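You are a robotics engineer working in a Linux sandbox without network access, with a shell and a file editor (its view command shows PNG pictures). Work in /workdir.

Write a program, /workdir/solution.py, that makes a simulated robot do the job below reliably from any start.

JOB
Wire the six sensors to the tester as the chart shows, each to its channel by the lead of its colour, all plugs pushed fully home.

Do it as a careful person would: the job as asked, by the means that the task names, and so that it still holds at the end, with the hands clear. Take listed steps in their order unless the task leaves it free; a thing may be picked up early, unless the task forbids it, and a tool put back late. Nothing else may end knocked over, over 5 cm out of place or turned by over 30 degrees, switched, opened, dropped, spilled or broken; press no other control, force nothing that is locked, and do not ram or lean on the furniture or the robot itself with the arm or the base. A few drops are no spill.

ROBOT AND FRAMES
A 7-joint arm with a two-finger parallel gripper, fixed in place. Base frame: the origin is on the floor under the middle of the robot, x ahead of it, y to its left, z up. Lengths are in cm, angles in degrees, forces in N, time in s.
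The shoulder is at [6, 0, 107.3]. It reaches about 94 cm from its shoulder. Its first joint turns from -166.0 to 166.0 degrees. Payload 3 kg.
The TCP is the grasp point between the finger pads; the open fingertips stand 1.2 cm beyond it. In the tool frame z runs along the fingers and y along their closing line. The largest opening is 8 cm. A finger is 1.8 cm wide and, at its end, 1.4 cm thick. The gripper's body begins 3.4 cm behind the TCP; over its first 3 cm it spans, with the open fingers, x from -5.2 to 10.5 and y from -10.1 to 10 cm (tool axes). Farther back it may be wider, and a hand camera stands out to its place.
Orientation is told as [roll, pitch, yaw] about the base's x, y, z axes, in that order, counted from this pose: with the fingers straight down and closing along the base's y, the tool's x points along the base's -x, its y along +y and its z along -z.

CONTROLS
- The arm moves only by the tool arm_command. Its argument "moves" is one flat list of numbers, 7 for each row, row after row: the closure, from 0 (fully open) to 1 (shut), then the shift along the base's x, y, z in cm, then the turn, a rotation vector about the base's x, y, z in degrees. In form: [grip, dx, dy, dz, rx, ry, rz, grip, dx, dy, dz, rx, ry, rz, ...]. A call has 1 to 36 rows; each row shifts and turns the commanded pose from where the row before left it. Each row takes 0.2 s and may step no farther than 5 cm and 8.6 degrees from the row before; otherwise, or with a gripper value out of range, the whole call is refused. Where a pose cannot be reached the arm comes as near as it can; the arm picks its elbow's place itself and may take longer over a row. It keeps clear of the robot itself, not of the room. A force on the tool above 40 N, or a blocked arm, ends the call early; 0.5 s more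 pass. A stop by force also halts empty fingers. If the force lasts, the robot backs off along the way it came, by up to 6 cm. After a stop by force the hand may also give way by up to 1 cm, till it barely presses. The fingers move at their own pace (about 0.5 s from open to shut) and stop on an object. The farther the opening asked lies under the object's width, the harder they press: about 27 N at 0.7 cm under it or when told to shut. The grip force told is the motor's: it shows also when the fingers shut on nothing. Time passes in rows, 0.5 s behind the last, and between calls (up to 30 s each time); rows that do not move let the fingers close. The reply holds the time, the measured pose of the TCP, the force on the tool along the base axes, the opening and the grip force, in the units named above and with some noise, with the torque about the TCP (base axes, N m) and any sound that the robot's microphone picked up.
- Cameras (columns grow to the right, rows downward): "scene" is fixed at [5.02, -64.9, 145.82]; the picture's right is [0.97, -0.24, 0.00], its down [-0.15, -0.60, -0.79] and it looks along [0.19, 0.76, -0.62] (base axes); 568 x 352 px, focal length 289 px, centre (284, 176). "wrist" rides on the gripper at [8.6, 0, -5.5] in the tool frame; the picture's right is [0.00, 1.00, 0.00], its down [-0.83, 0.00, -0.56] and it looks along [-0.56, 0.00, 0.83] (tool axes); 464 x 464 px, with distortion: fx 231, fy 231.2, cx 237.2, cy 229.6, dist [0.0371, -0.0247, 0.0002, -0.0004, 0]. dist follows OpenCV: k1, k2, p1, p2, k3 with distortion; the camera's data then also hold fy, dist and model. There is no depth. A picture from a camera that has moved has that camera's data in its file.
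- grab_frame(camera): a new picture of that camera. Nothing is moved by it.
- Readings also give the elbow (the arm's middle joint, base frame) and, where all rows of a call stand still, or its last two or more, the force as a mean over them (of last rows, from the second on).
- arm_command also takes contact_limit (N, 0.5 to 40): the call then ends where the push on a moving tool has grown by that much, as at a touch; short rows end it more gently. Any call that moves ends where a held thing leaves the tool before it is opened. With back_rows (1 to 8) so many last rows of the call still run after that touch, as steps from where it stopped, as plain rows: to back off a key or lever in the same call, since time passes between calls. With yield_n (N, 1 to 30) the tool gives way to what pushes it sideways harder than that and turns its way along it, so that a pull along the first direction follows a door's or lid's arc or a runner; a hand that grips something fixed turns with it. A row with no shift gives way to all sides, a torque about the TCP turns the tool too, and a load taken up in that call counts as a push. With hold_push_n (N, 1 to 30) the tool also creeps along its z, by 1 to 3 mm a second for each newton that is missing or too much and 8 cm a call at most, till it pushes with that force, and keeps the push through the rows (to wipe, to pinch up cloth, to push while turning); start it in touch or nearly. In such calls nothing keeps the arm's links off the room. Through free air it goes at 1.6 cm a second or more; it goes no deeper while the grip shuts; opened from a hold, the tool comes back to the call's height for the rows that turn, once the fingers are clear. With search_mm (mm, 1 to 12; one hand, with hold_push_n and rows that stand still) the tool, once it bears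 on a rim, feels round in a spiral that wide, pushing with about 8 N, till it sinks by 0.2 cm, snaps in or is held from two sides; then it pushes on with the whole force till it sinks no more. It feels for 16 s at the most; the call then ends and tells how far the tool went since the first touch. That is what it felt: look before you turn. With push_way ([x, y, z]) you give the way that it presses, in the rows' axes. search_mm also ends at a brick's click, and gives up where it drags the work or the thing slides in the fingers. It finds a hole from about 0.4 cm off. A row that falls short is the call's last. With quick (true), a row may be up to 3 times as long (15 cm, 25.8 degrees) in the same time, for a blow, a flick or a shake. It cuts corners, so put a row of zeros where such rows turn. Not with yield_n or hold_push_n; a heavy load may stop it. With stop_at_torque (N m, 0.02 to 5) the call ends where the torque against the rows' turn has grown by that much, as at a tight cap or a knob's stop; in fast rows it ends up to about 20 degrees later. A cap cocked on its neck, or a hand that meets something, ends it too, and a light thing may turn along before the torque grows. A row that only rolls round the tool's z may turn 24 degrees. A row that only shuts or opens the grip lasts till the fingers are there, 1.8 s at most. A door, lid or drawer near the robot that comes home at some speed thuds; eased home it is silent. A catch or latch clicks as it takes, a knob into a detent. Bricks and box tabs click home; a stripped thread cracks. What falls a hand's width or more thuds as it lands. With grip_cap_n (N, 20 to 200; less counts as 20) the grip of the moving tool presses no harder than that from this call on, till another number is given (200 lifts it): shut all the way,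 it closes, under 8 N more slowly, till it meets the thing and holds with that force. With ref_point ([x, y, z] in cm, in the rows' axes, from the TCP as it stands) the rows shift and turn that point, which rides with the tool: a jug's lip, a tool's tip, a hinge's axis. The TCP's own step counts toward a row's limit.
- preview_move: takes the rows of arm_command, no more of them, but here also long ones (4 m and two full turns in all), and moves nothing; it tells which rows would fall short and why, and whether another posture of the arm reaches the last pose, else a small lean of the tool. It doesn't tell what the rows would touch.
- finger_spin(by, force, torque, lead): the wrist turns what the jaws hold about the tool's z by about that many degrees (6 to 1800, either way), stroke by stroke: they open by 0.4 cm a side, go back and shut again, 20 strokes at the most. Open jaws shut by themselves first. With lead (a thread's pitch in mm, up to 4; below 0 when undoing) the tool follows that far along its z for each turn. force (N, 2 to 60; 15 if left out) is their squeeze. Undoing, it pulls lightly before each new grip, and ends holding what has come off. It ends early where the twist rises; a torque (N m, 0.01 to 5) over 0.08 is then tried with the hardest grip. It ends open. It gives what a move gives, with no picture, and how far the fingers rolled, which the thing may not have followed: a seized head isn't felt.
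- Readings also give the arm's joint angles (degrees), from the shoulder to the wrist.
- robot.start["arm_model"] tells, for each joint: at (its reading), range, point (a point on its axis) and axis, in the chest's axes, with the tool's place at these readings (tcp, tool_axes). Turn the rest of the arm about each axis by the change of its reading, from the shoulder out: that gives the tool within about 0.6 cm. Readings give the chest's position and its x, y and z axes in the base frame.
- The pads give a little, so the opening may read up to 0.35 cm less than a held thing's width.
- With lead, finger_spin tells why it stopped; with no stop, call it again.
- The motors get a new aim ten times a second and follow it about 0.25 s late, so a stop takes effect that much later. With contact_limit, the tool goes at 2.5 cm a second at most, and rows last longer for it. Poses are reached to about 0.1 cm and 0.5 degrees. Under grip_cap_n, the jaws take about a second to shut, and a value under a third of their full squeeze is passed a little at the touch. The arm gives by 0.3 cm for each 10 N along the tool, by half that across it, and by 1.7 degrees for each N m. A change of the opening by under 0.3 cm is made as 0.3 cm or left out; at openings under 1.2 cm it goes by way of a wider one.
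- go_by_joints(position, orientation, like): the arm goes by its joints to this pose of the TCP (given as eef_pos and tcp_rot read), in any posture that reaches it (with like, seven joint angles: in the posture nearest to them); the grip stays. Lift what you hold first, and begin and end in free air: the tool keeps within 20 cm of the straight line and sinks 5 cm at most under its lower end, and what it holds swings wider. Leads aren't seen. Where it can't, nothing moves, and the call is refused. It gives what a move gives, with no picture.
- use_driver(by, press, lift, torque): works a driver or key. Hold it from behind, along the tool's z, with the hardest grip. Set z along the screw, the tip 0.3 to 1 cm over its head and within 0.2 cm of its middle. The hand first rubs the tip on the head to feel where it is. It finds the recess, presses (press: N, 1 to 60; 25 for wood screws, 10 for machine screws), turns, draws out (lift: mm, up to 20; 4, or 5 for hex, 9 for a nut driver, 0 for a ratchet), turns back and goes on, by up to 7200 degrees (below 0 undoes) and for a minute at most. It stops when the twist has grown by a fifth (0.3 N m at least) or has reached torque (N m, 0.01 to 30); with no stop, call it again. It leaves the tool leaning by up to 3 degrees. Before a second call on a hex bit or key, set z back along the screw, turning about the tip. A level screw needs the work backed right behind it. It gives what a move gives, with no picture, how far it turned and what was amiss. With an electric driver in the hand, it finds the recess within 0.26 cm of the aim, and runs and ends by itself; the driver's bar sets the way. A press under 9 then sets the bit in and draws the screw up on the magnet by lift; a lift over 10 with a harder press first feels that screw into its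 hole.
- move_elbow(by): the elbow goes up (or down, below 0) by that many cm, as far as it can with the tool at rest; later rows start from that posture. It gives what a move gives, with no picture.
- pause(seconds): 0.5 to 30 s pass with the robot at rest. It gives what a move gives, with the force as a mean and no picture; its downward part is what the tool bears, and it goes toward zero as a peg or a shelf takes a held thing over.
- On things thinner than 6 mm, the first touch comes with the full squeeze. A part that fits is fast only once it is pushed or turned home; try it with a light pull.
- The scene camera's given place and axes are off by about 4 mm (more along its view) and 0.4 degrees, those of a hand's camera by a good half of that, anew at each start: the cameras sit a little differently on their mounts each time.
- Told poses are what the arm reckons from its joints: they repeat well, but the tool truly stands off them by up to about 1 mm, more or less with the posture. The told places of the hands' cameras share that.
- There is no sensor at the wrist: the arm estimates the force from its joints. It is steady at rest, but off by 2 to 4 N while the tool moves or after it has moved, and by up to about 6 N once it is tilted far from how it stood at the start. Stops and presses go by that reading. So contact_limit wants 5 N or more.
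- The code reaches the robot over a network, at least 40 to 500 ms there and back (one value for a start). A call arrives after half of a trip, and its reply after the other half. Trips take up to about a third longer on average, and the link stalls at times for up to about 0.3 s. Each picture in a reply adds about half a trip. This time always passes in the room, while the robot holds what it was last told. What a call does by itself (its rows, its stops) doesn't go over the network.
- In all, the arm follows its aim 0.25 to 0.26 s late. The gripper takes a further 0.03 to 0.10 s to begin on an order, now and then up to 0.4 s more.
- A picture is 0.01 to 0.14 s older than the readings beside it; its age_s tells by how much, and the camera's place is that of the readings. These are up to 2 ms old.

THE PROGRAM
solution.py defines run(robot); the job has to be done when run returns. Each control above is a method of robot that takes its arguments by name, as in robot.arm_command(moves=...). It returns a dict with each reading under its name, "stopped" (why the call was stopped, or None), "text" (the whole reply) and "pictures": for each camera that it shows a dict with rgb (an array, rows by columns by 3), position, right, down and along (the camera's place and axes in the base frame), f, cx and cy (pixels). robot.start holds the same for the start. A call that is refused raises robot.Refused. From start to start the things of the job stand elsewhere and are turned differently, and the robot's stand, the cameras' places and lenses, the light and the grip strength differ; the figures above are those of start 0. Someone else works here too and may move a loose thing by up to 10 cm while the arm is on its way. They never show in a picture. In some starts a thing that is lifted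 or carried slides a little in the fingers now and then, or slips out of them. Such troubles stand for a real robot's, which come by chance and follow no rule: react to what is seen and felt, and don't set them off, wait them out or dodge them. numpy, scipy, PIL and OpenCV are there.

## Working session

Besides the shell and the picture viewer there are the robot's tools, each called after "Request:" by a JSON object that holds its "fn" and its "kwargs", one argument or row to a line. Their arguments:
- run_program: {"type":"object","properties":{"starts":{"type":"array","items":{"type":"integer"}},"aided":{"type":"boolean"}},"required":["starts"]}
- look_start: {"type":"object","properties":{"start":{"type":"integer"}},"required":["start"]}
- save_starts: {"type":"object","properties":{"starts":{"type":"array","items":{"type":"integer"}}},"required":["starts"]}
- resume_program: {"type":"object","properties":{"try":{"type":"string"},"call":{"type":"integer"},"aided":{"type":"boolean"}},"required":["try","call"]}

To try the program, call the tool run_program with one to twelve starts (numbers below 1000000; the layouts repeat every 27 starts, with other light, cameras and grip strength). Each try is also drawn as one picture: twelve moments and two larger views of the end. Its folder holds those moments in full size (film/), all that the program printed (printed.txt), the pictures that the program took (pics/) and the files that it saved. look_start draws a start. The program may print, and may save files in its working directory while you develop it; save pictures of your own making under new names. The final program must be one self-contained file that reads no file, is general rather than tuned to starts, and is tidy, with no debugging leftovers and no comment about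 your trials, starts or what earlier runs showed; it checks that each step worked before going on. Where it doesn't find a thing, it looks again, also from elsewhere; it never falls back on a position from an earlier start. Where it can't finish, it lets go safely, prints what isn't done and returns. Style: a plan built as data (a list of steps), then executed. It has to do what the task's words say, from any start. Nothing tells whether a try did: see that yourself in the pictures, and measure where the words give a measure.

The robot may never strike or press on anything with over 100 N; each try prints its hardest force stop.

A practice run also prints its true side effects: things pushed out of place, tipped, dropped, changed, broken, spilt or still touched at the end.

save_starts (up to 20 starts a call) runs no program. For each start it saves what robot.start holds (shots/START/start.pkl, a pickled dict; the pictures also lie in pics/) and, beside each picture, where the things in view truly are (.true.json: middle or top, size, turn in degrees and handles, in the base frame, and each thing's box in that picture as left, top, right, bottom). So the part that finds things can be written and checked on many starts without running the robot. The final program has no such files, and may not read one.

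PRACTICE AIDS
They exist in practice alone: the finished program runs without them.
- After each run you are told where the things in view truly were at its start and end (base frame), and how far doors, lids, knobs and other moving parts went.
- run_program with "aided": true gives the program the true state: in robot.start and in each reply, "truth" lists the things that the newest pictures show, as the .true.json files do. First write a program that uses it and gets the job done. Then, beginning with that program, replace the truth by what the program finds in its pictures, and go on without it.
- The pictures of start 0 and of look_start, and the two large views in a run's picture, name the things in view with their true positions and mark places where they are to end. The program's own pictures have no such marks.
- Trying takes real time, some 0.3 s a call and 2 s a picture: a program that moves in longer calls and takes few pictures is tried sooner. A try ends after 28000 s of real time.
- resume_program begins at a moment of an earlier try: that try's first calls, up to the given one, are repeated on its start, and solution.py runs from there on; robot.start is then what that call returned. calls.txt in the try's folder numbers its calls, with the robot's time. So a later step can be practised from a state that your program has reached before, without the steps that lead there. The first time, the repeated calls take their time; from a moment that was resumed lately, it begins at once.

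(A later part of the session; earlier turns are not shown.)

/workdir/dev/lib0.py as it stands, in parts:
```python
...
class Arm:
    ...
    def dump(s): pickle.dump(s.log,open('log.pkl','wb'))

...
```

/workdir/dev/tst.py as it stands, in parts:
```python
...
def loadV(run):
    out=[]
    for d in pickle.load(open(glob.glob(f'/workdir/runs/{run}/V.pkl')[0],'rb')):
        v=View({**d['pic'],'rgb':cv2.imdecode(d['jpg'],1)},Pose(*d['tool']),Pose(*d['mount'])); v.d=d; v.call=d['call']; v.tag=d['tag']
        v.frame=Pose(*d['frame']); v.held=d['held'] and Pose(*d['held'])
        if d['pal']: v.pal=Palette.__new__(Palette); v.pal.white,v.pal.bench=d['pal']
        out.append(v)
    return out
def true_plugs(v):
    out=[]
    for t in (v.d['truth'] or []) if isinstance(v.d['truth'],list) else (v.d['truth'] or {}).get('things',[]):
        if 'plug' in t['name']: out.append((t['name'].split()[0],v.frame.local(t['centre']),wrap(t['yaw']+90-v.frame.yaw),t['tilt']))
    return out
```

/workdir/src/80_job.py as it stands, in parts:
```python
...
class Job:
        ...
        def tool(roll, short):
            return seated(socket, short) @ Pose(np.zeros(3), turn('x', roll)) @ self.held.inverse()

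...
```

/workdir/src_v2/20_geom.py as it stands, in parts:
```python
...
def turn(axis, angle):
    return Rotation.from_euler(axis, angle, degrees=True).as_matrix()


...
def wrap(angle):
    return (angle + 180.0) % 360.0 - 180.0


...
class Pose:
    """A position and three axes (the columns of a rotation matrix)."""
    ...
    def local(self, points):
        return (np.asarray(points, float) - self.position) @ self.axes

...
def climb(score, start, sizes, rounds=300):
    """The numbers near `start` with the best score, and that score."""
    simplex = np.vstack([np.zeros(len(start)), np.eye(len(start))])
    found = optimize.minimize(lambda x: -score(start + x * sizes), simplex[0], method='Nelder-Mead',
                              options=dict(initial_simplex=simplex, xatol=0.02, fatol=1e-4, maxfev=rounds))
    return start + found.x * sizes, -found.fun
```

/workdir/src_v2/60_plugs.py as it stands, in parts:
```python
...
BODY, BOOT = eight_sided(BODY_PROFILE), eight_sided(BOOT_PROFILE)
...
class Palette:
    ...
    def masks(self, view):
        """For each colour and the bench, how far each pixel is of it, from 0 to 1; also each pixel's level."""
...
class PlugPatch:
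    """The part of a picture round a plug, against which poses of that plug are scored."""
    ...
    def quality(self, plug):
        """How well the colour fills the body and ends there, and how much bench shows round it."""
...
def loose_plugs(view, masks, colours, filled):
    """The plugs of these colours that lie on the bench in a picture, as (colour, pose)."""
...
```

View /workdir/v/a.png

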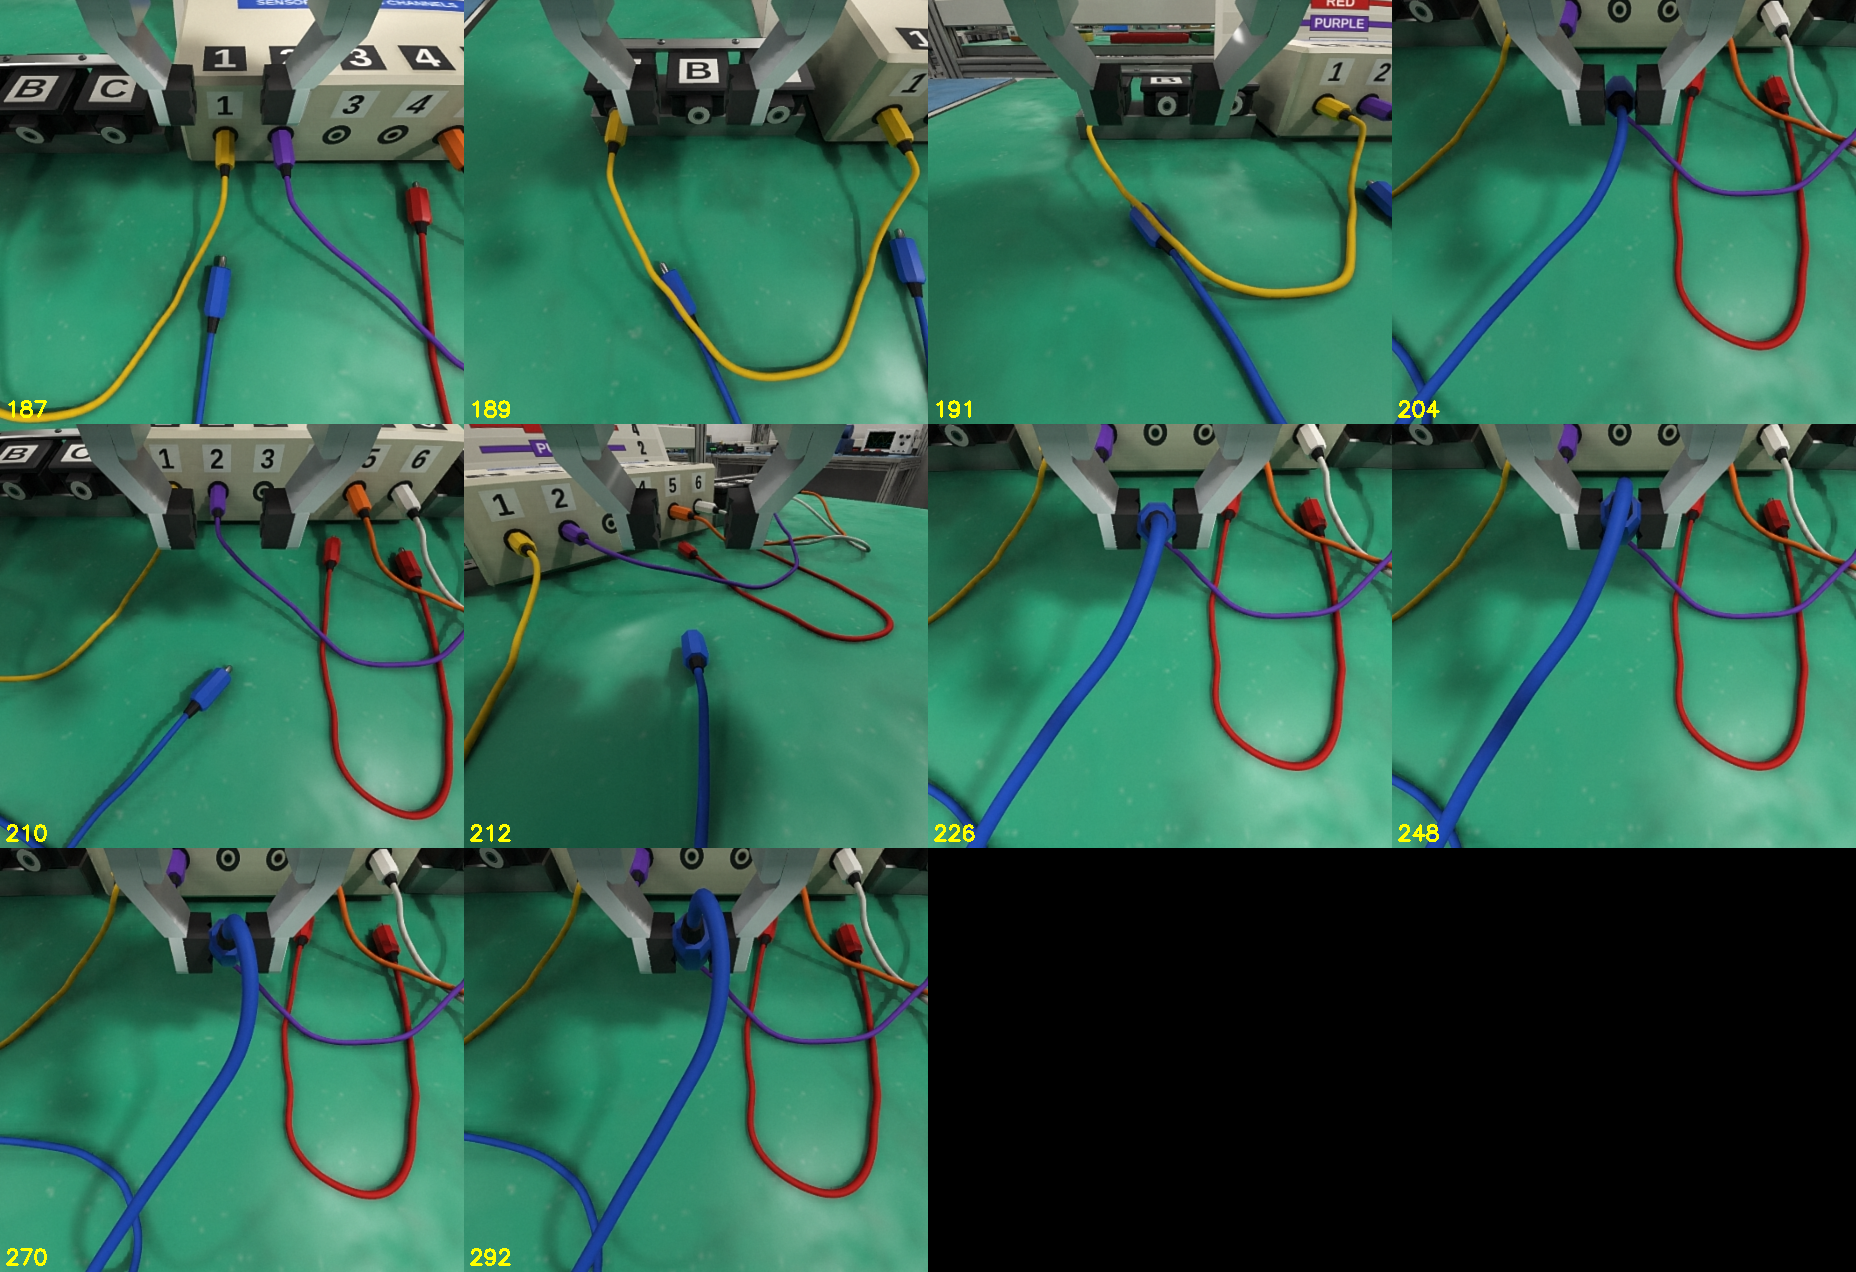

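```bash
cd /workdir; cat dev/tst.py; cat dev/held.py | head -40; cat runs/016_start9058/e.txt | head -8
```

```text
import glob, os
exec(''.join(open(f).read() for f in sorted(glob.glob('/workdir/src/[1-8]*.py'))))
import geo, pickle, json, time
from geo import save, up, sheet
np.set_printoptions(suppress=True,linewidth=200,precision=2)
def loadD(d):
    D=pickle.load(open(glob.glob(f'/workdir/runs/{d}/D.pkl')[0],'rb'))
    D['m0']=Pose(*D['mount'])
    D['V']=[(t,View(p,Pose(a,b),D['m0'])) for t,p,a,b in D['views']]
    D['rig0']=level_pose([*D['rig'][0],D['rig'][1]])
    return D
ST=[0,1,3,6,9,10,13,16,20,22,24,26]
def cal(s):
    D=loadD(f'007_start{s}'); o=pickle.load(open('/workdir/dev/ba2.pkl','rb'))[s,'V']
    m=Pose(*o[:2]); rig=level_pose([*o[2],o[3]])
    for t,v in D['V']: v.picture['gap']={'g3':3,'g0':0}.get(t,8)
    return [(t,v.mounted(m).within(rig)) for t,v in D['V']],rig
def truth(s,rig):
    n={}
    for f in glob.glob(f'/workdir/shots/{s%27}/pics/*.true.json'):
        for t in json.load(open(f))['things']:
            if 'plug' in t['name']: n[(t['name'],*t['centre'])]=t
    return [(t['name'].split()[0],rig.local(t['centre']),wrap(t['yaw']+90-rig.yaw),t['tilt']) for t in n.values()]
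def draw(im,view,plug,k,c=(255,255,255)):
    for part in (BODY,BOOT):
        h=cv2.convexHull(np.float32((view.project(plug(part))+0.5)*k-0.5))
        cv2.polylines(im,[np.round(h*16).astype(np.int32)],True,c,1,cv2.LINE_AA,4)
def crop(view,plug,span=3.2,n=200,txt=None,rgb=None):
    c=view.project(plug.position); r=span*view.picture['f']/view.camera.local(plug.position)[2]; k=n/(2*r)
    M=np.float32([[k,0,n/2-k*c[0]],[0,k,n/2-k*c[1]]]); im=cv2.warpAffine(np.ascontiguousarray(view.rgb if rgb is None else rgb),M,(n,n),flags=cv2.INTER_CUBIC)
    for part in (BODY,BOOT):
        h=cv2.convexHull(np.float32((view.project(plug(part))-c)*k+n/2))
        cv2.polylines(im,[np.round(h*16).astype(np.int32)],True,(0,255,255),1,cv2.LINE_AA,4)
    im=np.ascontiguousarray(im[::-1,::-1])
    if txt: cv2.putText(im,str(txt),(2,12),0,0.42,(255,255,255),1,cv2.LINE_AA)
    return im
def loadV(run):
    out=[]
    for d in pickle.load(open(glob.glob(f'/workdir/runs/{run}/V.pkl')[0],'rb')):
        v=View({**d['pic'],'rgb':cv2.imdecode(d['jpg'],1)},Pose(*d['tool']),Pose(*d['mount'])); v.d=d; v.call=d['call']; v.tag=d['tag']
        v.frame=Pose(*d['frame']); v.held=d['held'] and Pose(*d['held'])
        if d['pal']: v.pal=Palette.__new__(Palette); v.pal.white,v.pal.bench=d['pal']
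        out.append(v)
    return out
def true_plugs(v):
    out=[]
    for t in (v.d['truth'] or []) if isinstance(v.d['truth'],list) else (v.d['truth'] or {}).get('things',[]):
        if 'plug' in t['name']: out.append((t['name'].split()[0],v.frame.local(t['centre']),wrap(t['yaw']+90-v.frame.yaw),t['tilt']))
    return out
from tst import *
import sys
ims=[];E=[]; only=sys.argv[1]=='bad'
for run in [os.path.basename(p) for a in sys.argv[2:] for p in sorted(glob.glob('/workdir/runs/'+a))]:
  for v in loadV(run):
    if v.held is None or 'insert' not in v.tag or v.picture['gap']<1: continue
    c=v.d['colour']; n,q=fit_held(v,v.pal.masks(v),c,v.held); g=v.held@slid(*n)
    P=v.tool@g; N=v.tool@v.held
    T=[t for t in true_plugs(v) if t[0]==c and np.linalg.norm(t[1]-P.position)<2]
    s=f'{n[0]:.2f} {n[1]:.2f} {n[2]:.0f} q{q:.2f}'; tr=''; bad=False
    if T:
        e=N.local(T[0][1]); pit=(90-T[0][3] if abs(T[0][2])>90 else T[0][3]-90); mine=-np.degrees(np.arcsin(P.axes[2,0])); nom=-np.degrees(np.arcsin(N.axes[2,0]))
        pit=abs(pit)*np.sign(nom)
        E.append([*(P.local(T[0][1])),pit-mine,*e,pit-nom]); tr=f'{e[0]:.2f} {e[2]:.2f} {pit-nom:.0f}'; bad=abs(pit-mine)>3 or abs(E[-1][2]-0.12)>0.17 or abs(E[-1][0])>0.4
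    if only and not bad: continue
    im=crop(v.in_hand(),g,span=1.9,n=190,txt=s); cv2.putText(im,f'{run[9:]}/{v.call} {tr}',(2,184),0,0.4,(255,255,0),1,cv2.LINE_AA); ims.append(im)
if ims: save('a',sheet(ims[:50],10))
E=np.array(E); print(len(ims),len(E)); print(np.percentile(E,[2,16,50,84,98],axis=0))
79 [65.9, 32.1, 33.8, 60.6, -20.2, 72.2, 8.0] clock: 227.4
eef_pos: [9.78, 75.96, 123.05]
tcp_rot: [-0.3, -19.9, 87.4]
wrist_force: [-0.4, -2.3, -2.3]
ft_torque: [0.35, 0.13, -0.11]
finger_gap: 1.3
gripper_force: 38.2
joint angles: [77.6, 29.2, 14.8, 61.1, -8.6, 70.7, 3.4]
```

```bash
cd /workdir; dev/sv 016_start9058 230-236,252-256,274-278,296-300,500-507,515-525,612-622,680-686,800-811
```

```text
[232, 234, 254, 256, 276, 278, 298, 300, 500, 502, 507, 515, 522, 524, 613, 615, 617, 622, 681, 686, 802, 804, 806, 811]
```

View /workdir/v/a.png

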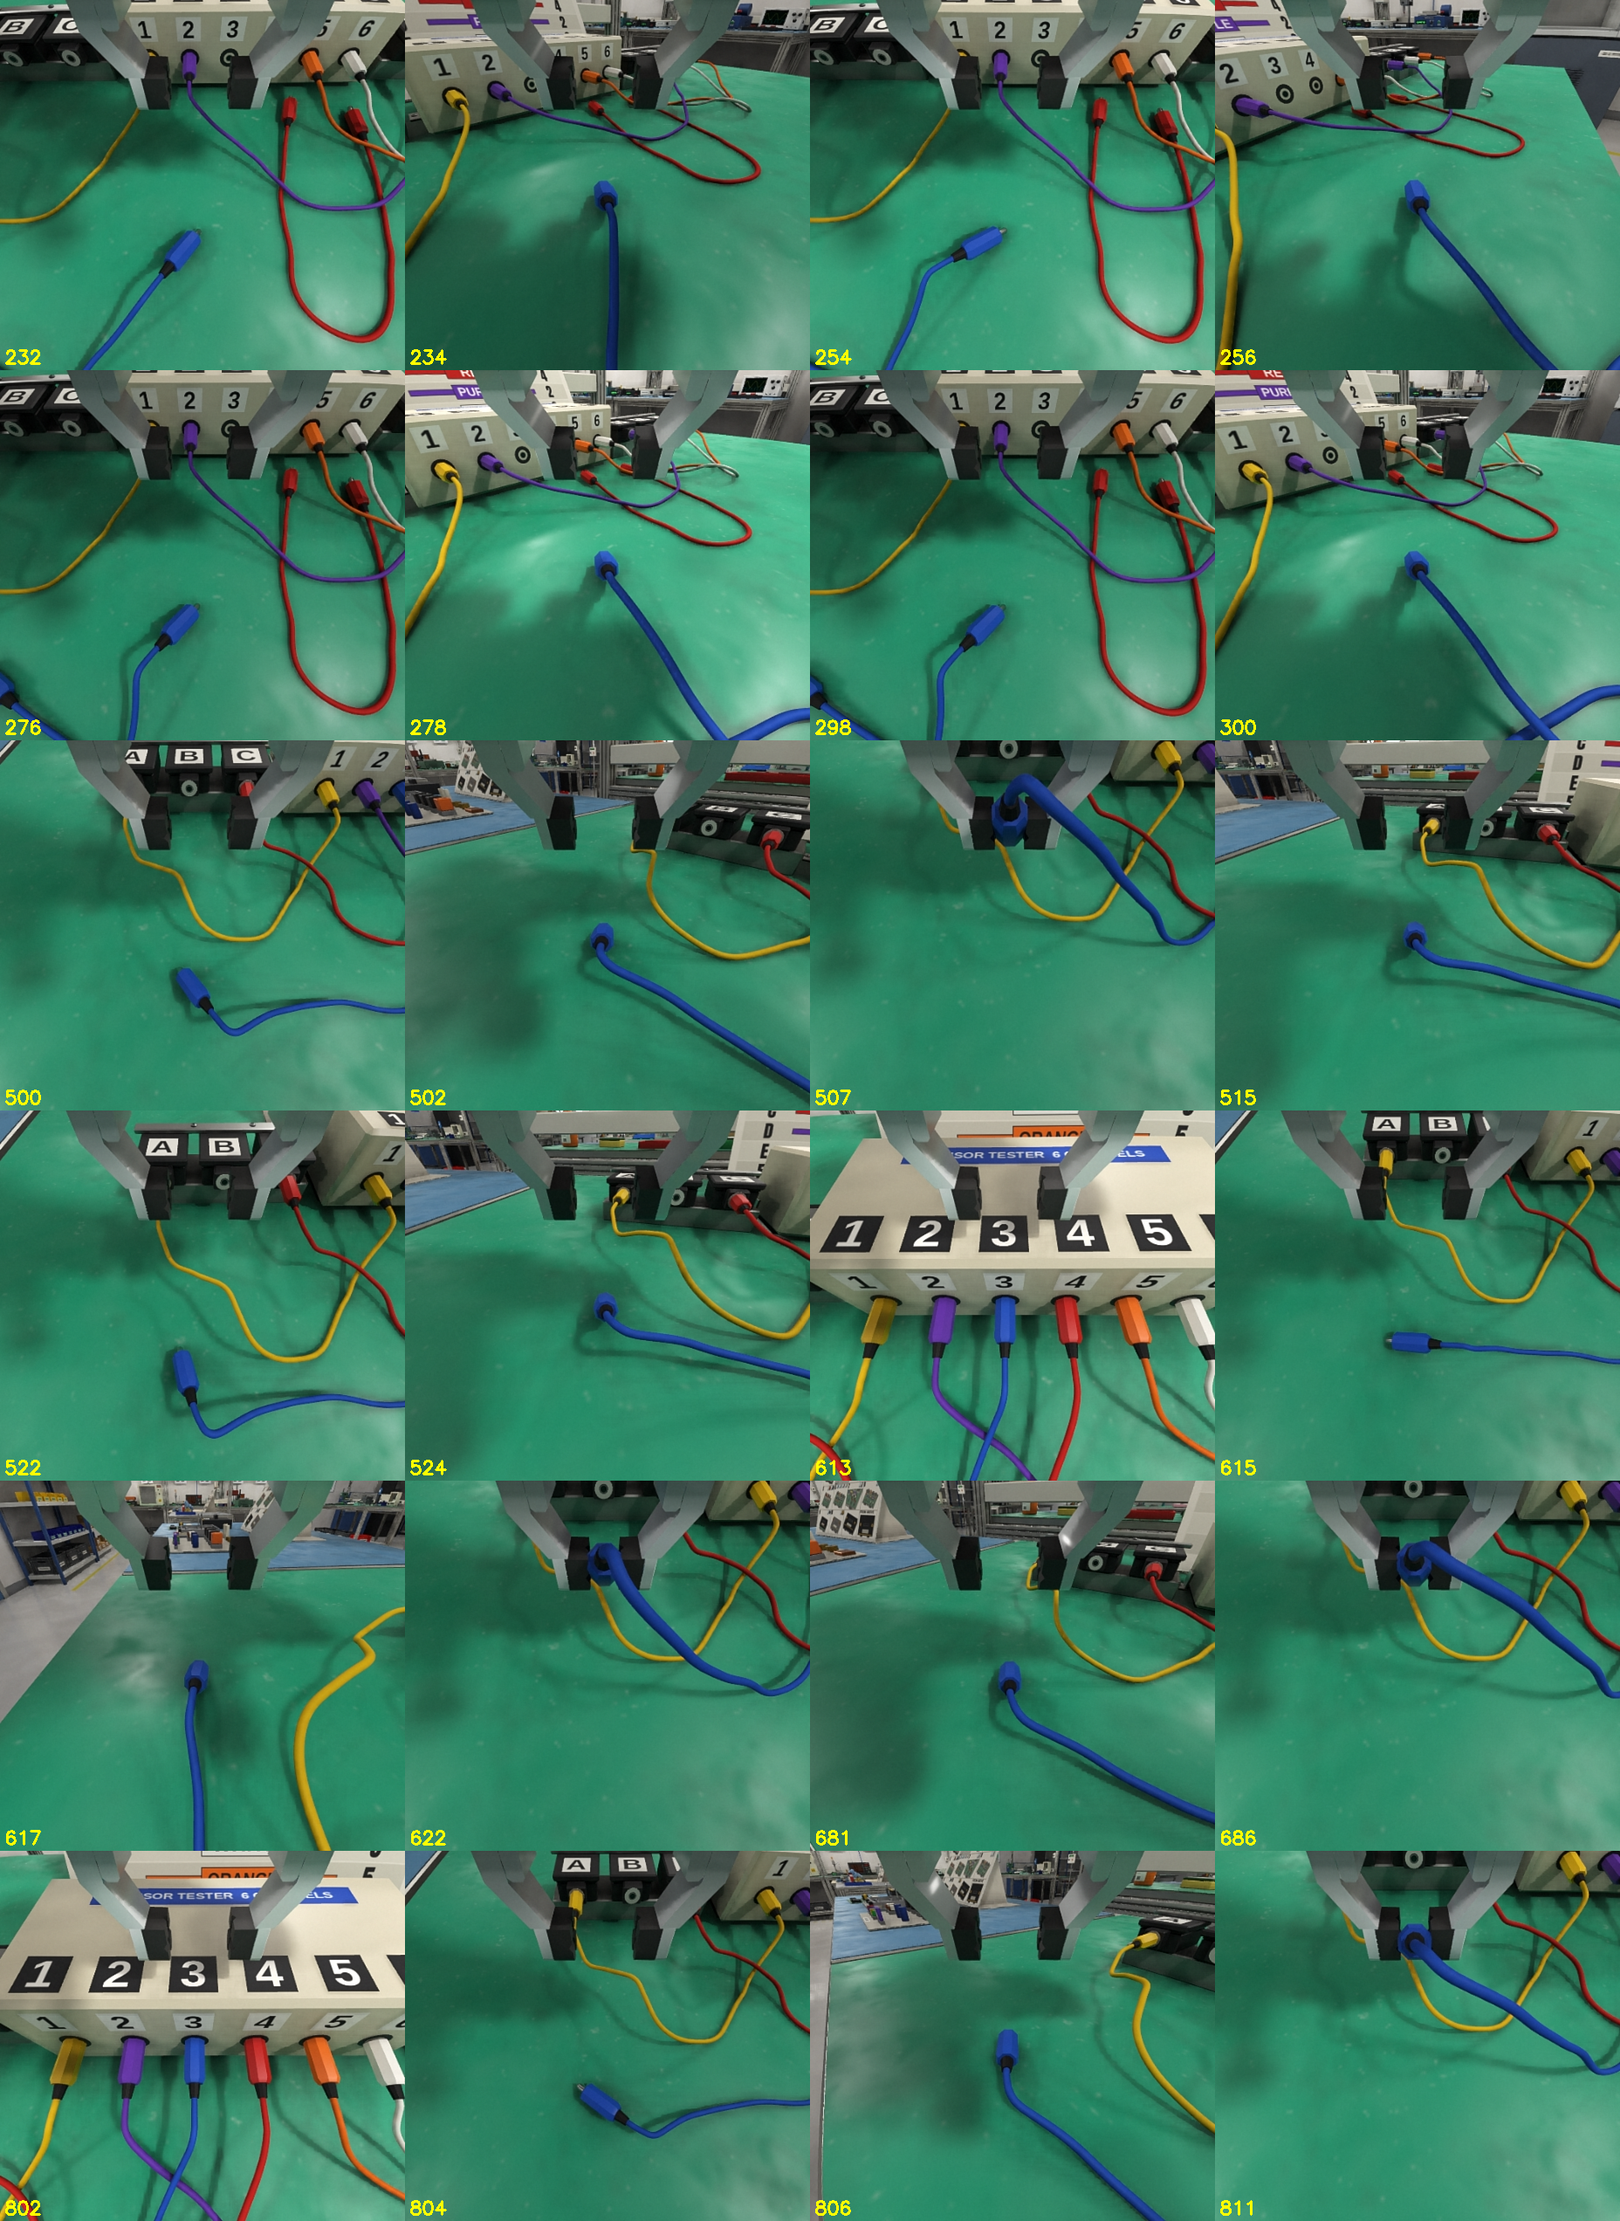

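```bash
cd /workdir; cat > dev/tilt.py <<'E'
from tst import *
import sys
R=[]
for run in [os.path.basename(p) for a in sys.argv[1:] for p in sorted(glob.glob('/workdir/runs/'+a))]:
  V=loadV(run)
  for v in V:
    if 'take' not in v.tag: continue
    c=v.d['colour']
    T=[t for t in true_plugs(v) if t[0]==c and np.linalg.norm((t[1]-v.tool.position)[:2])<2.5]
    if T:
        t=T[0]; R.append((t[1][2],t[3]))
        if t[1][2]>0.85 or abs(t[3]-90)>6: print(run,v.call,c,t[1].round(2),round(t[2]),t[3])
R=np.array(R); print(len(R),np.percentile(R,[1,10,50,90,99],axis=0))
E
cd dev; python3 tilt.py '013*' '014*' '015*' '016*'; cat mk; cat log*.py | head -120
```

```text
014_start42 93 yellow [-18.77  42.12   0.83] 167 82
014_start48 96 white [-20.37  -2.32   0.86] -131 99
015_start10432 249 blue [-21.96  -0.27   0.87] 153 97
015_start2017 111 yellow [-9.92 43.92  0.88] 60 81
015_start5121 141 yellow [-18.15  42.88   0.86] 165 84
015_start9058 305 red [-22.98  22.81   1.07] 109 75
015_start9058 311 red [-22.98  22.81   1.07] 109 75
016_start7777 58 white [-11.83 -18.98   0.85] -3 84
016_start9058 212 blue [-18.08   6.9    1.07] -38 72
016_start9058 234 blue [-19.77   6.9    1.27] -36 62
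016_start9058 256 blue [-19.21   7.75   1.17] -36 67
016_start9058 278 blue [-19.98   7.12   1.37] -14 60
016_start9058 300 blue [-19.91   7.47   1.37] -12 60
016_start9058 322 blue [-19.98   7.68   1.37] -10 59
016_start9058 344 blue [-19.91   7.61   1.37] -8 59
016_start9058 366 blue [-19.84   7.68   1.37] -6 58
016_start9058 402 blue [-20.34  27.27   1.37] 102 59
016_start9058 415 blue [-13.63  32.43   1.37] 50 60
016_start9058 502 blue [-21.33  26.     1.37] 67 59
016_start9058 515 blue [-18.22  30.24   1.47] 60 58
016_start9058 524 blue [-18.22  30.24   1.47] 60 58
016_start9058 539 blue [-22.11  26.35   1.47] 63 57
016_start9058 554 blue [-18.15  30.17   1.47] 58 58
016_start9058 569 blue [-22.04  26.42   1.47] 63 57
016_start9058 578 blue [-22.04  26.42   1.47] 63 57
016_start9058 617 blue [-20.98  30.17   1.27] 80 66
016_start9058 630 blue [-13.84  32.5    1.17] 50 67
016_start9058 645 blue [-21.83  26.35   1.17] 47 68
016_start9058 660 blue [-21.9   26.28   1.17] 49 68
016_start9058 681 blue [-21.9   26.56   1.27] 53 66
016_start9058 694 blue [-22.11  26.49   1.17] 51 67
016_start9058 709 blue [-21.76  26.28   1.17] 48 67
016_start9058 724 blue [-15.96  32.22   1.17] 51 68
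016_start9058 739 blue [-19.71  28.33   1.17] 47 67
016_start9058 752 blue [-22.04  26.42   1.17] 49 68
016_start9058 767 blue [-21.69  26.35   1.17] 46 68
016_start9058 806 blue [-22.39  30.31   0.97] 66 78
417 [[ 0.54 58.  ]
 [ 0.59 89.6 ]
 [ 0.66 90.  ]
 [ 0.82 90.  ]
 [ 1.47 91.68]]
#!/bin/sh
cd /workdir; cat src/[1-9]*.py dev/t_log.py "$@" > solution.py; python3 -c "import solution" && rm -rf __pycache__cat: 'log*.py': No such file or directory
```

```bash
cd /workdir; cat dev/t_log.py; cat > dev/tilt2.py <<'E'
from tst import *
import sys
def tipped(x,y,yaw,pitch):
    axes=turn('z',yaw)@turn('y',pitch)
    return Pose([x,y,-(BODY@axes[2]).min()],axes)
def fit(view,masks,colour,plug,w):
    patch=PlugPatch(view,masks,colour,plug.position)
    def score(n): return patch.score(tipped(*n))-w*np.sum((n[:2]-plug.position[:2])**2)
    starts=[np.array([*plug.position[:2],plug.yaw,p]) for p in (0,10,20,30)]
    n,_=climb(score,max(starts,key=score),np.array([.3,.3,8,6]))
    return n,patch.quality(tipped(*n))[0]
if __name__=='__main__':
  R=[]
  for run in [os.path.basename(p) for a in sys.argv[1:] for p in sorted(glob.glob('/workdir/runs/'+a))]:
    V=loadV(run)
    for i,v in enumerate(V):
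      if 'take' not in v.tag: continue
      c=v.d['colour']
      T=[t for t in true_plugs(v) if t[0]==c and np.linalg.norm((t[1]-v.tool.position)[:2])<2.5]
      if not T: continue
      t=T[0]; P=None
      for u in V[i-1:i-4:-1]:
        if 'take' in u.tag: continue
        F=[p for _,p in loose_plugs(u,u.pal.masks(u),[c],{}) if np.linalg.norm((p.position-t[1])[:2])<1.5]
        if F: P=F[0]; break
      if P is None: continue
      R.append((run,v.call,c,t,(P.position,P.axes),u.call))
  pickle.dump(R,open('tilt.pkl','wb')); print(len(R))
E
cd dev; time python3 tilt2.py '014*' '015*' '016*'
```

```text
import pickle, time, traceback
_LOG=[]; _V=[]; _S={'depth':0,'call':0,'t':0,'truth':None,'stack':[]}
def _f(a):
    if isinstance(a,Pose):
        if a.axes[2,2]<-0.5: return f'T({a.position[0]:.2f},{a.position[1]:.2f},{a.position[2]:.2f} y{wrap(bearing(a.axes[:,1])-90):.0f} l{np.degrees(np.arcsin(-a.axes[2,0])):.0f} r{np.degrees(np.arcsin(a.axes[2,1])):.0f})'
        return f'P({a.position[0]:.2f},{a.position[1]:.2f},{a.position[2]:.2f} y{a.yaw:.0f} p{-np.degrees(np.arcsin(a.axes[2,0])):.0f})'
    if isinstance(a,Grasp): return f"G({_f(a.plug)} {a.along:.1f} c{getattr(a,'cost',0):.1f} {_f(a.tool).split(' ',1)[1]}"
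    if isinstance(a,(View,dict,Job,Arm)): return ''
    if isinstance(a,(float,np.floating)): return f'{a:.2f}'
    if isinstance(a,np.ndarray): return str(a.round(2 if _S.get('fine') else 1).tolist()).replace(' ','') if a.size<7 else ''
    if isinstance(a,(list,tuple)): return '['+','.join(map(_f,a))+']'
    return str(a)
def _log(s):
    with open('o.txt','a') as f: f.write(f"{_S['call']:4d} {_S['t']:6.1f} "+' '*_S['depth']+s+'\n')
def _wrap(fn,name,enter):
    def g(*a,**k):
        args=','.join(x for x in map(_f,a) if x)
        if enter: _log(f'{name}({args})')
        _S['depth']+=1; _S['stack'].append(name)
        try: r=fn(*a,**k)
        finally: _S['depth']-=1; _S['stack'].pop()
        if not enter: _S['fine']=name=='fit_held'; _log(f'{name}({args}) -> {_f(r)}'); _S['fine']=False
        elif r is not None: _log(f'{name} -> {_f(r)}')
        return r
    return g
for _n in 'connect take insert lay_down survey inspect regrip sink start_afresh withdraw'.split():
    if hasattr(Job,_n): setattr(Job,_n,_wrap(getattr(Job,_n),_n,True))
for _n in 'free_place order is_home hoist carry choose_landing measure_hold push'.split():
    if hasattr(Job,_n): setattr(Job,_n,_wrap(getattr(Job,_n),_n,False))
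for _n in 'fit_held fit_seated still_lies'.split(): globals()[_n]=_wrap(globals()[_n],_n,False)
_cg=Job.choose_grasp
def _cg2(self,*a):
    r=_cg(self,*a); _S['cost']=r[1]
    if r[0]: r[0].cost=r[1]
    return r
Job.choose_grasp=_cg2
_look=Arm.look
def _look2(self):
    v=_look(self); j=_S.get('job')
    _V.append(dict(call=_S['call'],tag='/'.join(_S['stack']),pic={k:x for k,x in v.picture.items() if k!='rgb'},jpg=cv2.imencode('.png',v.rgb)[1],tool=(v.tool.position,v.tool.axes),mount=(v.mount.position,v.mount.axes),frame=(self.frame.position,self.frame.axes),truth=_S['truth'],
      held=j.held and (j.held.position,j.held.axes),filled=dict(j.filled),colour=_S.get('colour'),pal=j.palette and (j.palette.white,j.palette.bench)))
    return v
Arm.look=_look2
_con=Job.connect
def _con2(self,colour,*a): _S['colour']=colour; return _con(self,colour,*a)
Job.connect=_con2
_init=Job.__init__
def _init2(self,robot): _init(self,robot); _S['job']=self
Job.__init__=_init2
class _R:
    def __init__(s,r): s.r=r; s.start=r.start; s.Refused=r.Refused
    def __getattr__(s,n):
        def g(**k):
            r=getattr(s.r,n)(**k); _S['call']+=1; _S['t']=r.get('clock',_S['t'])
            if n=='grab_frame': _S['truth']=r.get('truth')
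            elif n!='preview_move':
                a=_S['job'].arm; old=a.reading; a.reading=r
                if r['stopped'] or r.get('heard') or 'out of reach' in r['text'] or (a.gap==0 and old['finger_gap']>2) or 'hold_push_n' in k or np.linalg.norm(a.force)>8:
                    _log(f"* {(_S['stack'] or [''])[-1]} {_f(a.pose)} F{_f(a.force)} gap {r['finger_gap']:.2f} g{r['gripper_force']:.0f} {r.get('heard','')} {str(r['stopped'] or '')[:70]} {r.get('the tool went since the first touch','')}"+(' OOR' if 'out of reach' in r['text'] else ''))
                with open('j.txt','a') as f: f.write(f"{_S['call']} {(_S['stack'] or ['-'])[-1]} {n[:5]} {_f(a.pose)} {[round(x) for x in r['joint angles']]} d{(a.pose.position-a.aim.position).round(2).tolist()} {np.degrees(Rotation.from_matrix(a.pose.axes@a.aim.axes.T).magnitude()):.1f} F{np.linalg.norm(a.force):.0f}\n")
                if n=='go_by_joints': _log(n)
                if n=='move_elbow': open('e.txt','a').write(f"{_S['call']} {old['joint angles']} {r['text']}\n")
                if 'out of reach' in r['text']: _log(f"J{[round(x) for x in r['joint angles']]}".replace(' ',''))
                a.reading=old
            return r
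        return g
_run=run
def run(robot):
    try: _run(_R(robot))
    except Exception: _log(traceback.format_exc()); raise
    finally:
        _log('end'); pickle.dump(_V,open('V.pkl','wb'))
350
real	1m28.021s
user	2m0.739s
sys	0m0.844s
```

```bash
cd /workdir/dev; cat > tilt3.py <<'E'
from tst import *
import sys
R=pickle.load(open('tilt.pkl','rb'))
def tipped(x,y,yaw,pitch):
    axes=turn('z',yaw)@turn('y',pitch)
    return Pose([x,y,-(BODY@axes[2]).min()],axes)
def fit(patches,plug):
    def score(n): return sum(p.score(tipped(*n)) for p in patches)
    starts=[np.array([*plug.position[:2],plug.yaw,p]) for p in (0,10,20,30)]
    n,_=climb(score,max(starts,key=score),np.array([.3,.3,8,6]))
    return n
cache={};E=[]
for run,call,c,t,P,uc in R:
    if run not in cache: cache={run:{v.call:v for v in loadV(run)}}
    v,u=cache[run][call],cache[run][uc]; P=Pose(*P)
    pv,pu=(PlugPatch(w,w.pal.masks(w),c,P.position) for w in (v,u))
    n1=fit([pv],P); n2=fit([pv,pu],P)
    tp=abs(t[3]-90)
    e=lambda n: P.local(tipped(*n).position)-P.local(t[1])
    E.append([tp,n1[3],n2[3],*e(n1)[:2],*e(n2)[:2],*(-P.local(t[1]))[:2],wrap(n1[2]-P.yaw),pv.quality(tipped(*n1))[0]])
    if tp>5 or abs(n1[3])>7 or abs(n2[3])>5: print(run[9:],call,c,np.array(E[-1]))
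E=np.array(E); F=E[E[:,0]<3]; print(np.percentile(F,[0,2,16,50,84,98,100],axis=0))
E
time python3 tilt3.py
```

```text
38 157 red [ 0.    8.68  2.96 -0.42 -0.05 -0.15  0.01 -0.13  0.03  4.01  0.94]
42 93 yellow [ 8.   10.84  6.81 -0.24 -0.07 -0.05 -0.02 -0.01 -0.03 -0.05  0.9 ]
42 108 yellow [ 6.    7.98  6.07 -0.12  0.01 -0.06  0.04 -0.02  0.04  1.71  0.92]
44 63 red [ 3.    7.88  2.72 -0.32 -0.   -0.07  0.   -0.06 -0.   -0.39  0.88]
45 59 yellow [ 6.    8.37  5.52 -0.17 -0.05 -0.02 -0.07  0.   -0.07 -1.03  0.92]
48 96 white [ 9.   -6.08 -6.75 -0.03  0.02 -0.07  0.01 -0.14 -0.01 -0.03  0.95]
48 115 white [ 6.    8.33  5.99 -0.2   0.02 -0.07  0.02 -0.02  0.01 -0.6   0.92]
10432 249 blue [ 7.   -3.25 -3.63 -0.03 -0.02 -0.03  0.02 -0.05  0.07  0.03  0.92]
2017 111 yellow [ 9.   10.09 10.04 -0.27  0.04 -0.26  0.05  0.01  0.02 -1.34  0.91]
5121 141 yellow [ 6.    9.06  6.99 -0.24  0.01 -0.13 -0.02 -0.1  -0.04 -1.26  0.91]
5121 272 blue [ 0.    7.41  0.43 -0.42 -0.03 -0.09 -0.05 -0.09 -0.05 -0.2   0.86]
6234 191 red [ 0.    7.35  1.56 -0.33  0.03 -0.04  0.03 -0.02  0.03  0.76  0.9 ]
9058 185 blue [ 0.   38.52  0.08 -0.15 -0.66 -0.16 -0.08 -0.09 -0.28 -6.37  0.39]
9058 305 red [15.   17.58 16.07 -0.22  0.07 -0.14  0.05 -0.16 -0.03 -1.57  0.85]
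9058 311 red [15.   16.46 15.55 -0.23  0.07 -0.17  0.05 -0.09 -0.   -0.61  0.89]
7777 58 white [ 6.   11.2   7.56 -0.27  0.01 -0.06  0.02  0.01  0.02 -0.06  0.88]
9058 150 purple [ 0.    7.16  2.22 -0.44 -0.08 -0.16 -0.07 -0.14 -0.07  1.37  0.92]
9058 212 blue [18.   20.33 19.93 -0.22 -0.11 -0.15 -0.09  0.05  0.04  3.57  0.87]
9058 234 blue [28.   29.94  7.   -0.12 -0.06  0.16 -0.01  0.19  0.03  2.96  0.84]
9058 256 blue [23.   12.39  4.98 -0.32  0.02 -0.02  0.05  0.01  0.11 -4.38  0.64]
9058 278 blue [30.   18.24  9.7  -0.33  0.09  0.14  0.07  0.19  0.13 -8.01  0.63]
9058 300 blue [30.   32.09 12.95 -0.19 -0.04  0.06  0.01  0.1   0.07  4.12  0.85]
9058 322 blue [31.   32.84 32.17 -0.12 -0.05 -0.04 -0.04  0.13  0.1   3.66  0.85]
9058 344 blue [31.   21.94 33.63 -0.15  0.05 -0.01 -0.03  0.15  0.11 -4.65  0.6 ]
9058 366 blue [32.   33.64 33.15 -0.09 -0.06 -0.03 -0.04  0.13  0.1   3.05  0.86]
9058 402 blue [31.   20.67 11.29 -0.41 -0.06 -0.11 -0.06 -0.21 -0.15  7.03  0.66]
9058 415 blue [30.   31.51 32.42 -0.23 -0.03 -0.15 -0.03  0.26 -0.03 -1.69  0.81]
9058 502 blue [31.   32.54 32.62 -0.15 -0.06 -0.14 -0.05  0.25 -0.1  -3.25  0.81]
9058 515 blue [32.   33.41 33.54 -0.1  -0.02 -0.06 -0.    0.29  0.02 -1.26  0.82]
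9058 524 blue [32.   33.92 34.01 -0.13  0.02 -0.08  0.01  0.29  0.02 -0.34  0.83]
9058 539 blue [33.   34.49 34.35 -0.14 -0.05 -0.07 -0.04  0.33 -0.02 -0.4   0.83]
9058 554 blue [32.   33.48 33.46 -0.14 -0.02 -0.08 -0.01  0.32  0.01 -1.08  0.82]
9058 569 blue [33.   34.66 35.23 -0.19 -0.02 -0.13 -0.03  0.26 -0.01 -0.44  0.84]
9058 578 blue [33.   34.5  34.48 -0.15 -0.01 -0.13 -0.02  0.21 -0.   -0.09  0.84]
9058 617 blue [24.    7.73  0.   -0.4  -0.07 -0.01 -0.06 -0.   -0.09  3.49  0.65]
9058 630 blue [23.   23.86 23.03 -0.22 -0.02 -0.13 -0.02  0.12 -0.02 -1.32  0.87]
9058 645 blue [22.   22.98 22.73 -0.14 -0.04 -0.06 -0.04  0.18 -0.03 -0.86  0.87]
9058 660 blue [22.   23.19 22.81 -0.18 -0.03 -0.1  -0.04  0.13 -0.05 -1.63  0.86]
9058 681 blue [24.   24.81 24.4  -0.26 -0.07 -0.16 -0.06  0.1  -0.05 -1.82  0.85]
9058 694 blue [23.   23.47 22.56 -0.17 -0.07 -0.05 -0.06  0.17 -0.05 -1.36  0.87]
9058 709 blue [23.   22.92 23.13 -0.15  0.01 -0.1   0.02  0.12  0.03 -0.91  0.87]
9058 724 blue [22.   22.86 21.25 -0.19 -0.01 -0.07  0.    0.15  0.   -0.93  0.86]
9058 739 blue [23.   24.21 22.81 -0.26 -0.03 -0.14 -0.02  0.11 -0.01 -1.33  0.86]
9058 752 blue [22.   23.07 22.42 -0.18 -0.04 -0.11 -0.04  0.1  -0.04 -0.97  0.87]
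9058 767 blue [22.   22.9  21.63 -0.23  0.   -0.13 -0.    0.09 -0.   -0.69  0.88]
9058 806 blue [12.   14.   11.52 -0.29 -0.02 -0.15 -0.02 -0.05 -0.05 -1.04  0.88]
[[ 0.   -0.11 -0.4  -0.51 -0.66 -0.26 -0.14 -0.23 -0.28 -6.94  0.39]
 [ 0.    1.71 -0.01 -0.43 -0.1  -0.22 -0.09 -0.19 -0.11 -0.92  0.86]
 [ 0.    2.94  0.   -0.35 -0.05 -0.15 -0.06 -0.13 -0.06 -0.35  0.89]
 [ 0.    4.1   0.43 -0.27  0.   -0.09  0.   -0.06  0.    0.13  0.91]
 [ 0.    5.51  1.58 -0.19  0.06 -0.03  0.06 -0.01  0.07  0.83  0.93]
 [ 0.    6.95  3.07 -0.12  0.11  0.04  0.11  0.05  0.12  2.03  0.94]
 [ 2.   38.52  4.4   0.09  0.16  0.07  0.16  0.07  0.18  4.27  0.94]]
real	1m25.593s
user	1m23.419s
sys	0m0.616s
```

```bash
cd /workdir; for r in 013_start34 015_start11519 015_start9058 015_start7777; do echo $r; grep -h -A1 OOR runs/$r/o.txt | cut -c1-130 | head -12; done; dev/js 015; for r in runs/016_*; do echo $r; awk '{print $1}' $r/e.txt | grep -E '^[0-9]+$' > /tmp/ec; grep OOR $r/o.txt | while read n rest; do grep -qx $n /tmp/ec || echo $n $rest; done; done; grep -A14 -m1 '^8[0-9] ' runs/016_start11519/e.txt; grep -E '^(8[0-9]|9[0-9]) ' runs/016_start11519/j.txt
```

```text
013_start34
015_start11519
  42   95.4  * connect T(-18.01,7.46,48.99 y1 l1 r0) F[-0.5,1.3,-1.4] gap 1.30 g38    OOR
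  42   95.4  J[-2,-35,53,112,28,90,0]
  44   98.4  * connect T(-17.98,7.57,48.96 y1 l0 r0) F[-0.8,2.3,-1.2] gap 1.30 g38    OOR
  44   98.4  J[-2,-35,53,112,28,90,1]
--
 121  321.7   * hoist T(-7.22,-16.18,44.98 y-5 l36 r0) F[-0.6,1.8,-1.4] gap 1.30 g38    OOR
 121  321.7   J[164,36,-129,134,47,41,-32]
015_start9058
015_start7777
015_start1003 min [-6, -40, -53, 45, -33, -4, -140] max [105, 66, 42, 153, 64, 85, 113] F>8: 0
015_start10432 min [-69, -44, -44, 44, -64, -11, -92] max [104, 69, 133, 150, 59, 89, 105] F>8: 1
015_start11519 min [-64, -51, -129, 52, -64, -20, -147] max [164, 62, 137, 155, 104, 91, 113] F>8: 0
015_start12666 min [0, -41, -44, 44, -51, -4, -126] max [90, 68, 58, 151, 51, 87, 117] F>8: 1
015_start2017 min [-4, -40, -50, 39, -38, -9, -114] max [114, 69, 49, 151, 39, 87, 114] F>8: 0
015_start3040 min [12, -41, -58, 56, -53, -12, -57] max [120, 63, 62, 155, 31, 86, 114] F>8: 1
015_start4009 min [-25, -41, -41, 44, -30, -2, -84] max [84, 68, 42, 151, 22, 88, 108] F>8: 0
015_start5121 min [-7, -42, -71, 48, -74, -16, -154] max [124, 58, 67, 159, 64, 87, 102] F>8: 1
015_start6234 min [6, -40, -60, 46, -40, -3, -132] max [108, 68, 41, 151, 44, 86, 116] F>8: 0
015_start7777 min [-51, -41, -49, 50, -47, -9, -103] max [55, 67, 62, 151, 27, 88, 110] F>8: 0
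015_start8100 min [-47, -40, -53, 42, -59, -16, -58] max [55, 75, 79, 151, 30, 90, 82] F>8: 0
015_start9058 min [4, -40, -44, 48, -31, -6, -96] max [95, 68, 69, 150, 33, 87, 104] F>8: 1
runs/016_start11519
runs/016_start34
runs/016_start7777
runs/016_start9058
87 [111.8, 42.9, -121.9, 116.6, 45.2, 72.2, -31.2] clock: 228.0
eef_pos: [58.4, 9.75, 123.08]
tcp_rot: [-0.3, -20.0, 10.9]
wrist_force: [0.6, 1.5, 0.2]
ft_torque: [-0.32, 0.09, 0.06]
finger_gap: 1.3
gripper_force: 37.9
joint angles: [148.9, 21.5, -144.4, 119.3, 16.5, 59.1, -12.1]
elbow: [3.9, 6.9, 139.2]
out of reach, approached as far as the arm can: row 1
chest position: [0.01, -0.0, 107.31]
chest axes: [[1.0, 0.0, -0.0001], [0.0, 1.0, -0.0002], [0.0001, 0.0002, 1.0]]
129 [41.7, -28.6, 27.0, 126.6, 17.0, 60.2, -12.5] clock: 349.4
eef_pos: [18.81, 46.93, 123.02]
tcp_rot: [0.0, -19.8, 74.5]
80 take arm_c T(-14.04,-16.31,1.58 y26 l20 r-0) [22, 32, 24, 132, 106, -3, -137] d[-0.04, -0.09, -0.01] 0.2 F3
81 take arm_c T(-14.04,-16.31,1.58 y26 l20 r-0) [22, 32, 24, 132, 106, -3, -137] d[0.0, 0.0, 0.0] 0.0 F3
82 hoist arm_c T(-3.01,-16.29,19.06 y-4 l38 r0) [49, 17, 1, 121, 130, -7, -123] d[-0.01, 0.03, 0.06] 0.6 F2
83 hoist arm_c T(-5.99,-16.38,49.94 y-5 l30 r-0) [138, 53, -122, 120, 61, 69, -38] d[0.01, -0.07, -0.06] 0.4 F3
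84 connect arm_c T(-9.99,-8.17,48.94 y-0 l-10 r-0) [127, 43, -109, 94, 36, 109, -26] d[0.01, 0.02, -0.06] 0.3 F2
86 connect arm_c T(-16.33,-42.38,48.98 y-34 l20 r-0) [112, 43, -122, 117, 45, 72, -31] d[-0.03, 0.12, -0.02] 0.4 F2
87 connect move_ T(-16.32,-42.41,49.02 y-34 l20 r-0) [149, 22, -144, 119, 16, 59, -12] d[0.01, -0.03, 0.04] 0.1 F2
88 connect arm_c T(-16.34,-42.39,49.03 y-34 l20 r-0) [149, 22, -144, 119, 16, 59, -12] d[-0.03, 0.01, 0.01] 0.1 F1
89 connect arm_c T(-16.26,-35.33,37.93 y-35 l20 r0) [141, 33, -128, 137, 35, 48, -18] d[-0.01, -0.01, -0.07] 0.6 F1
90 connect arm_c T(-16.04,-6.52,8.95 y0 l-8 r-0) [114, 26, -58, 140, 38, 40, -20] d[-0.04, 0.08, -0.05] 0.4 F2
92 insert arm_c T(-3.52,-6.57,5.10 y-0 l20 r0) [89, 38, -30, 125, 78, 10, -53] d[0.05, 0.03, 0.0] 0.1 F4
93 push arm_c T(-2.03,-6.62,5.09 y0 l20 r-0) [89, 39, -31, 122, 74, 12, -49] d[-1.36, -0.02, -0.01] 0.4 F1
94 push arm_c T(-2.05,-6.62,5.07 y0 l20 r-0) [89, 39, -30, 122, 75, 11, -50] d[-0.01, -0.0, -0.02] 0.4 F2
95 insert arm_c T(-2.03,-6.63,5.09 y0 l20 r-0) [89, 39, -30, 122, 75, 11, -50] d[0.02, -0.01, 0.02] 0.0 F3
96 insert arm_c T(-2.01,-6.61,8.12 y0 l20 r-0) [92, 36, -35, 125, 68, 13, -45] d[0.04, 0.01, 0.05] 0.0 F2
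97 is_home arm_c T(-5.01,-6.96,22.00 y0 l20 r-0) [127, 17, -73, 137, 36, 21, -19] d[-0.02, -0.06, -0.0] 0.0 F2
98 is_home go_by T(-6.51,-7.01,26.05 y5 l-0 r0) [57, 4, -6, 125, 1, 52, 0] d[-1.5, -0.06, 4.05] 21.3 F3
99 is_home arm_c T(2.13,-6.73,11.92 y0 l-5 r-0) [52, 31, -2, 106, 2, 47, 4] d[-0.04, -0.07, -0.08] 0.5 F1
```

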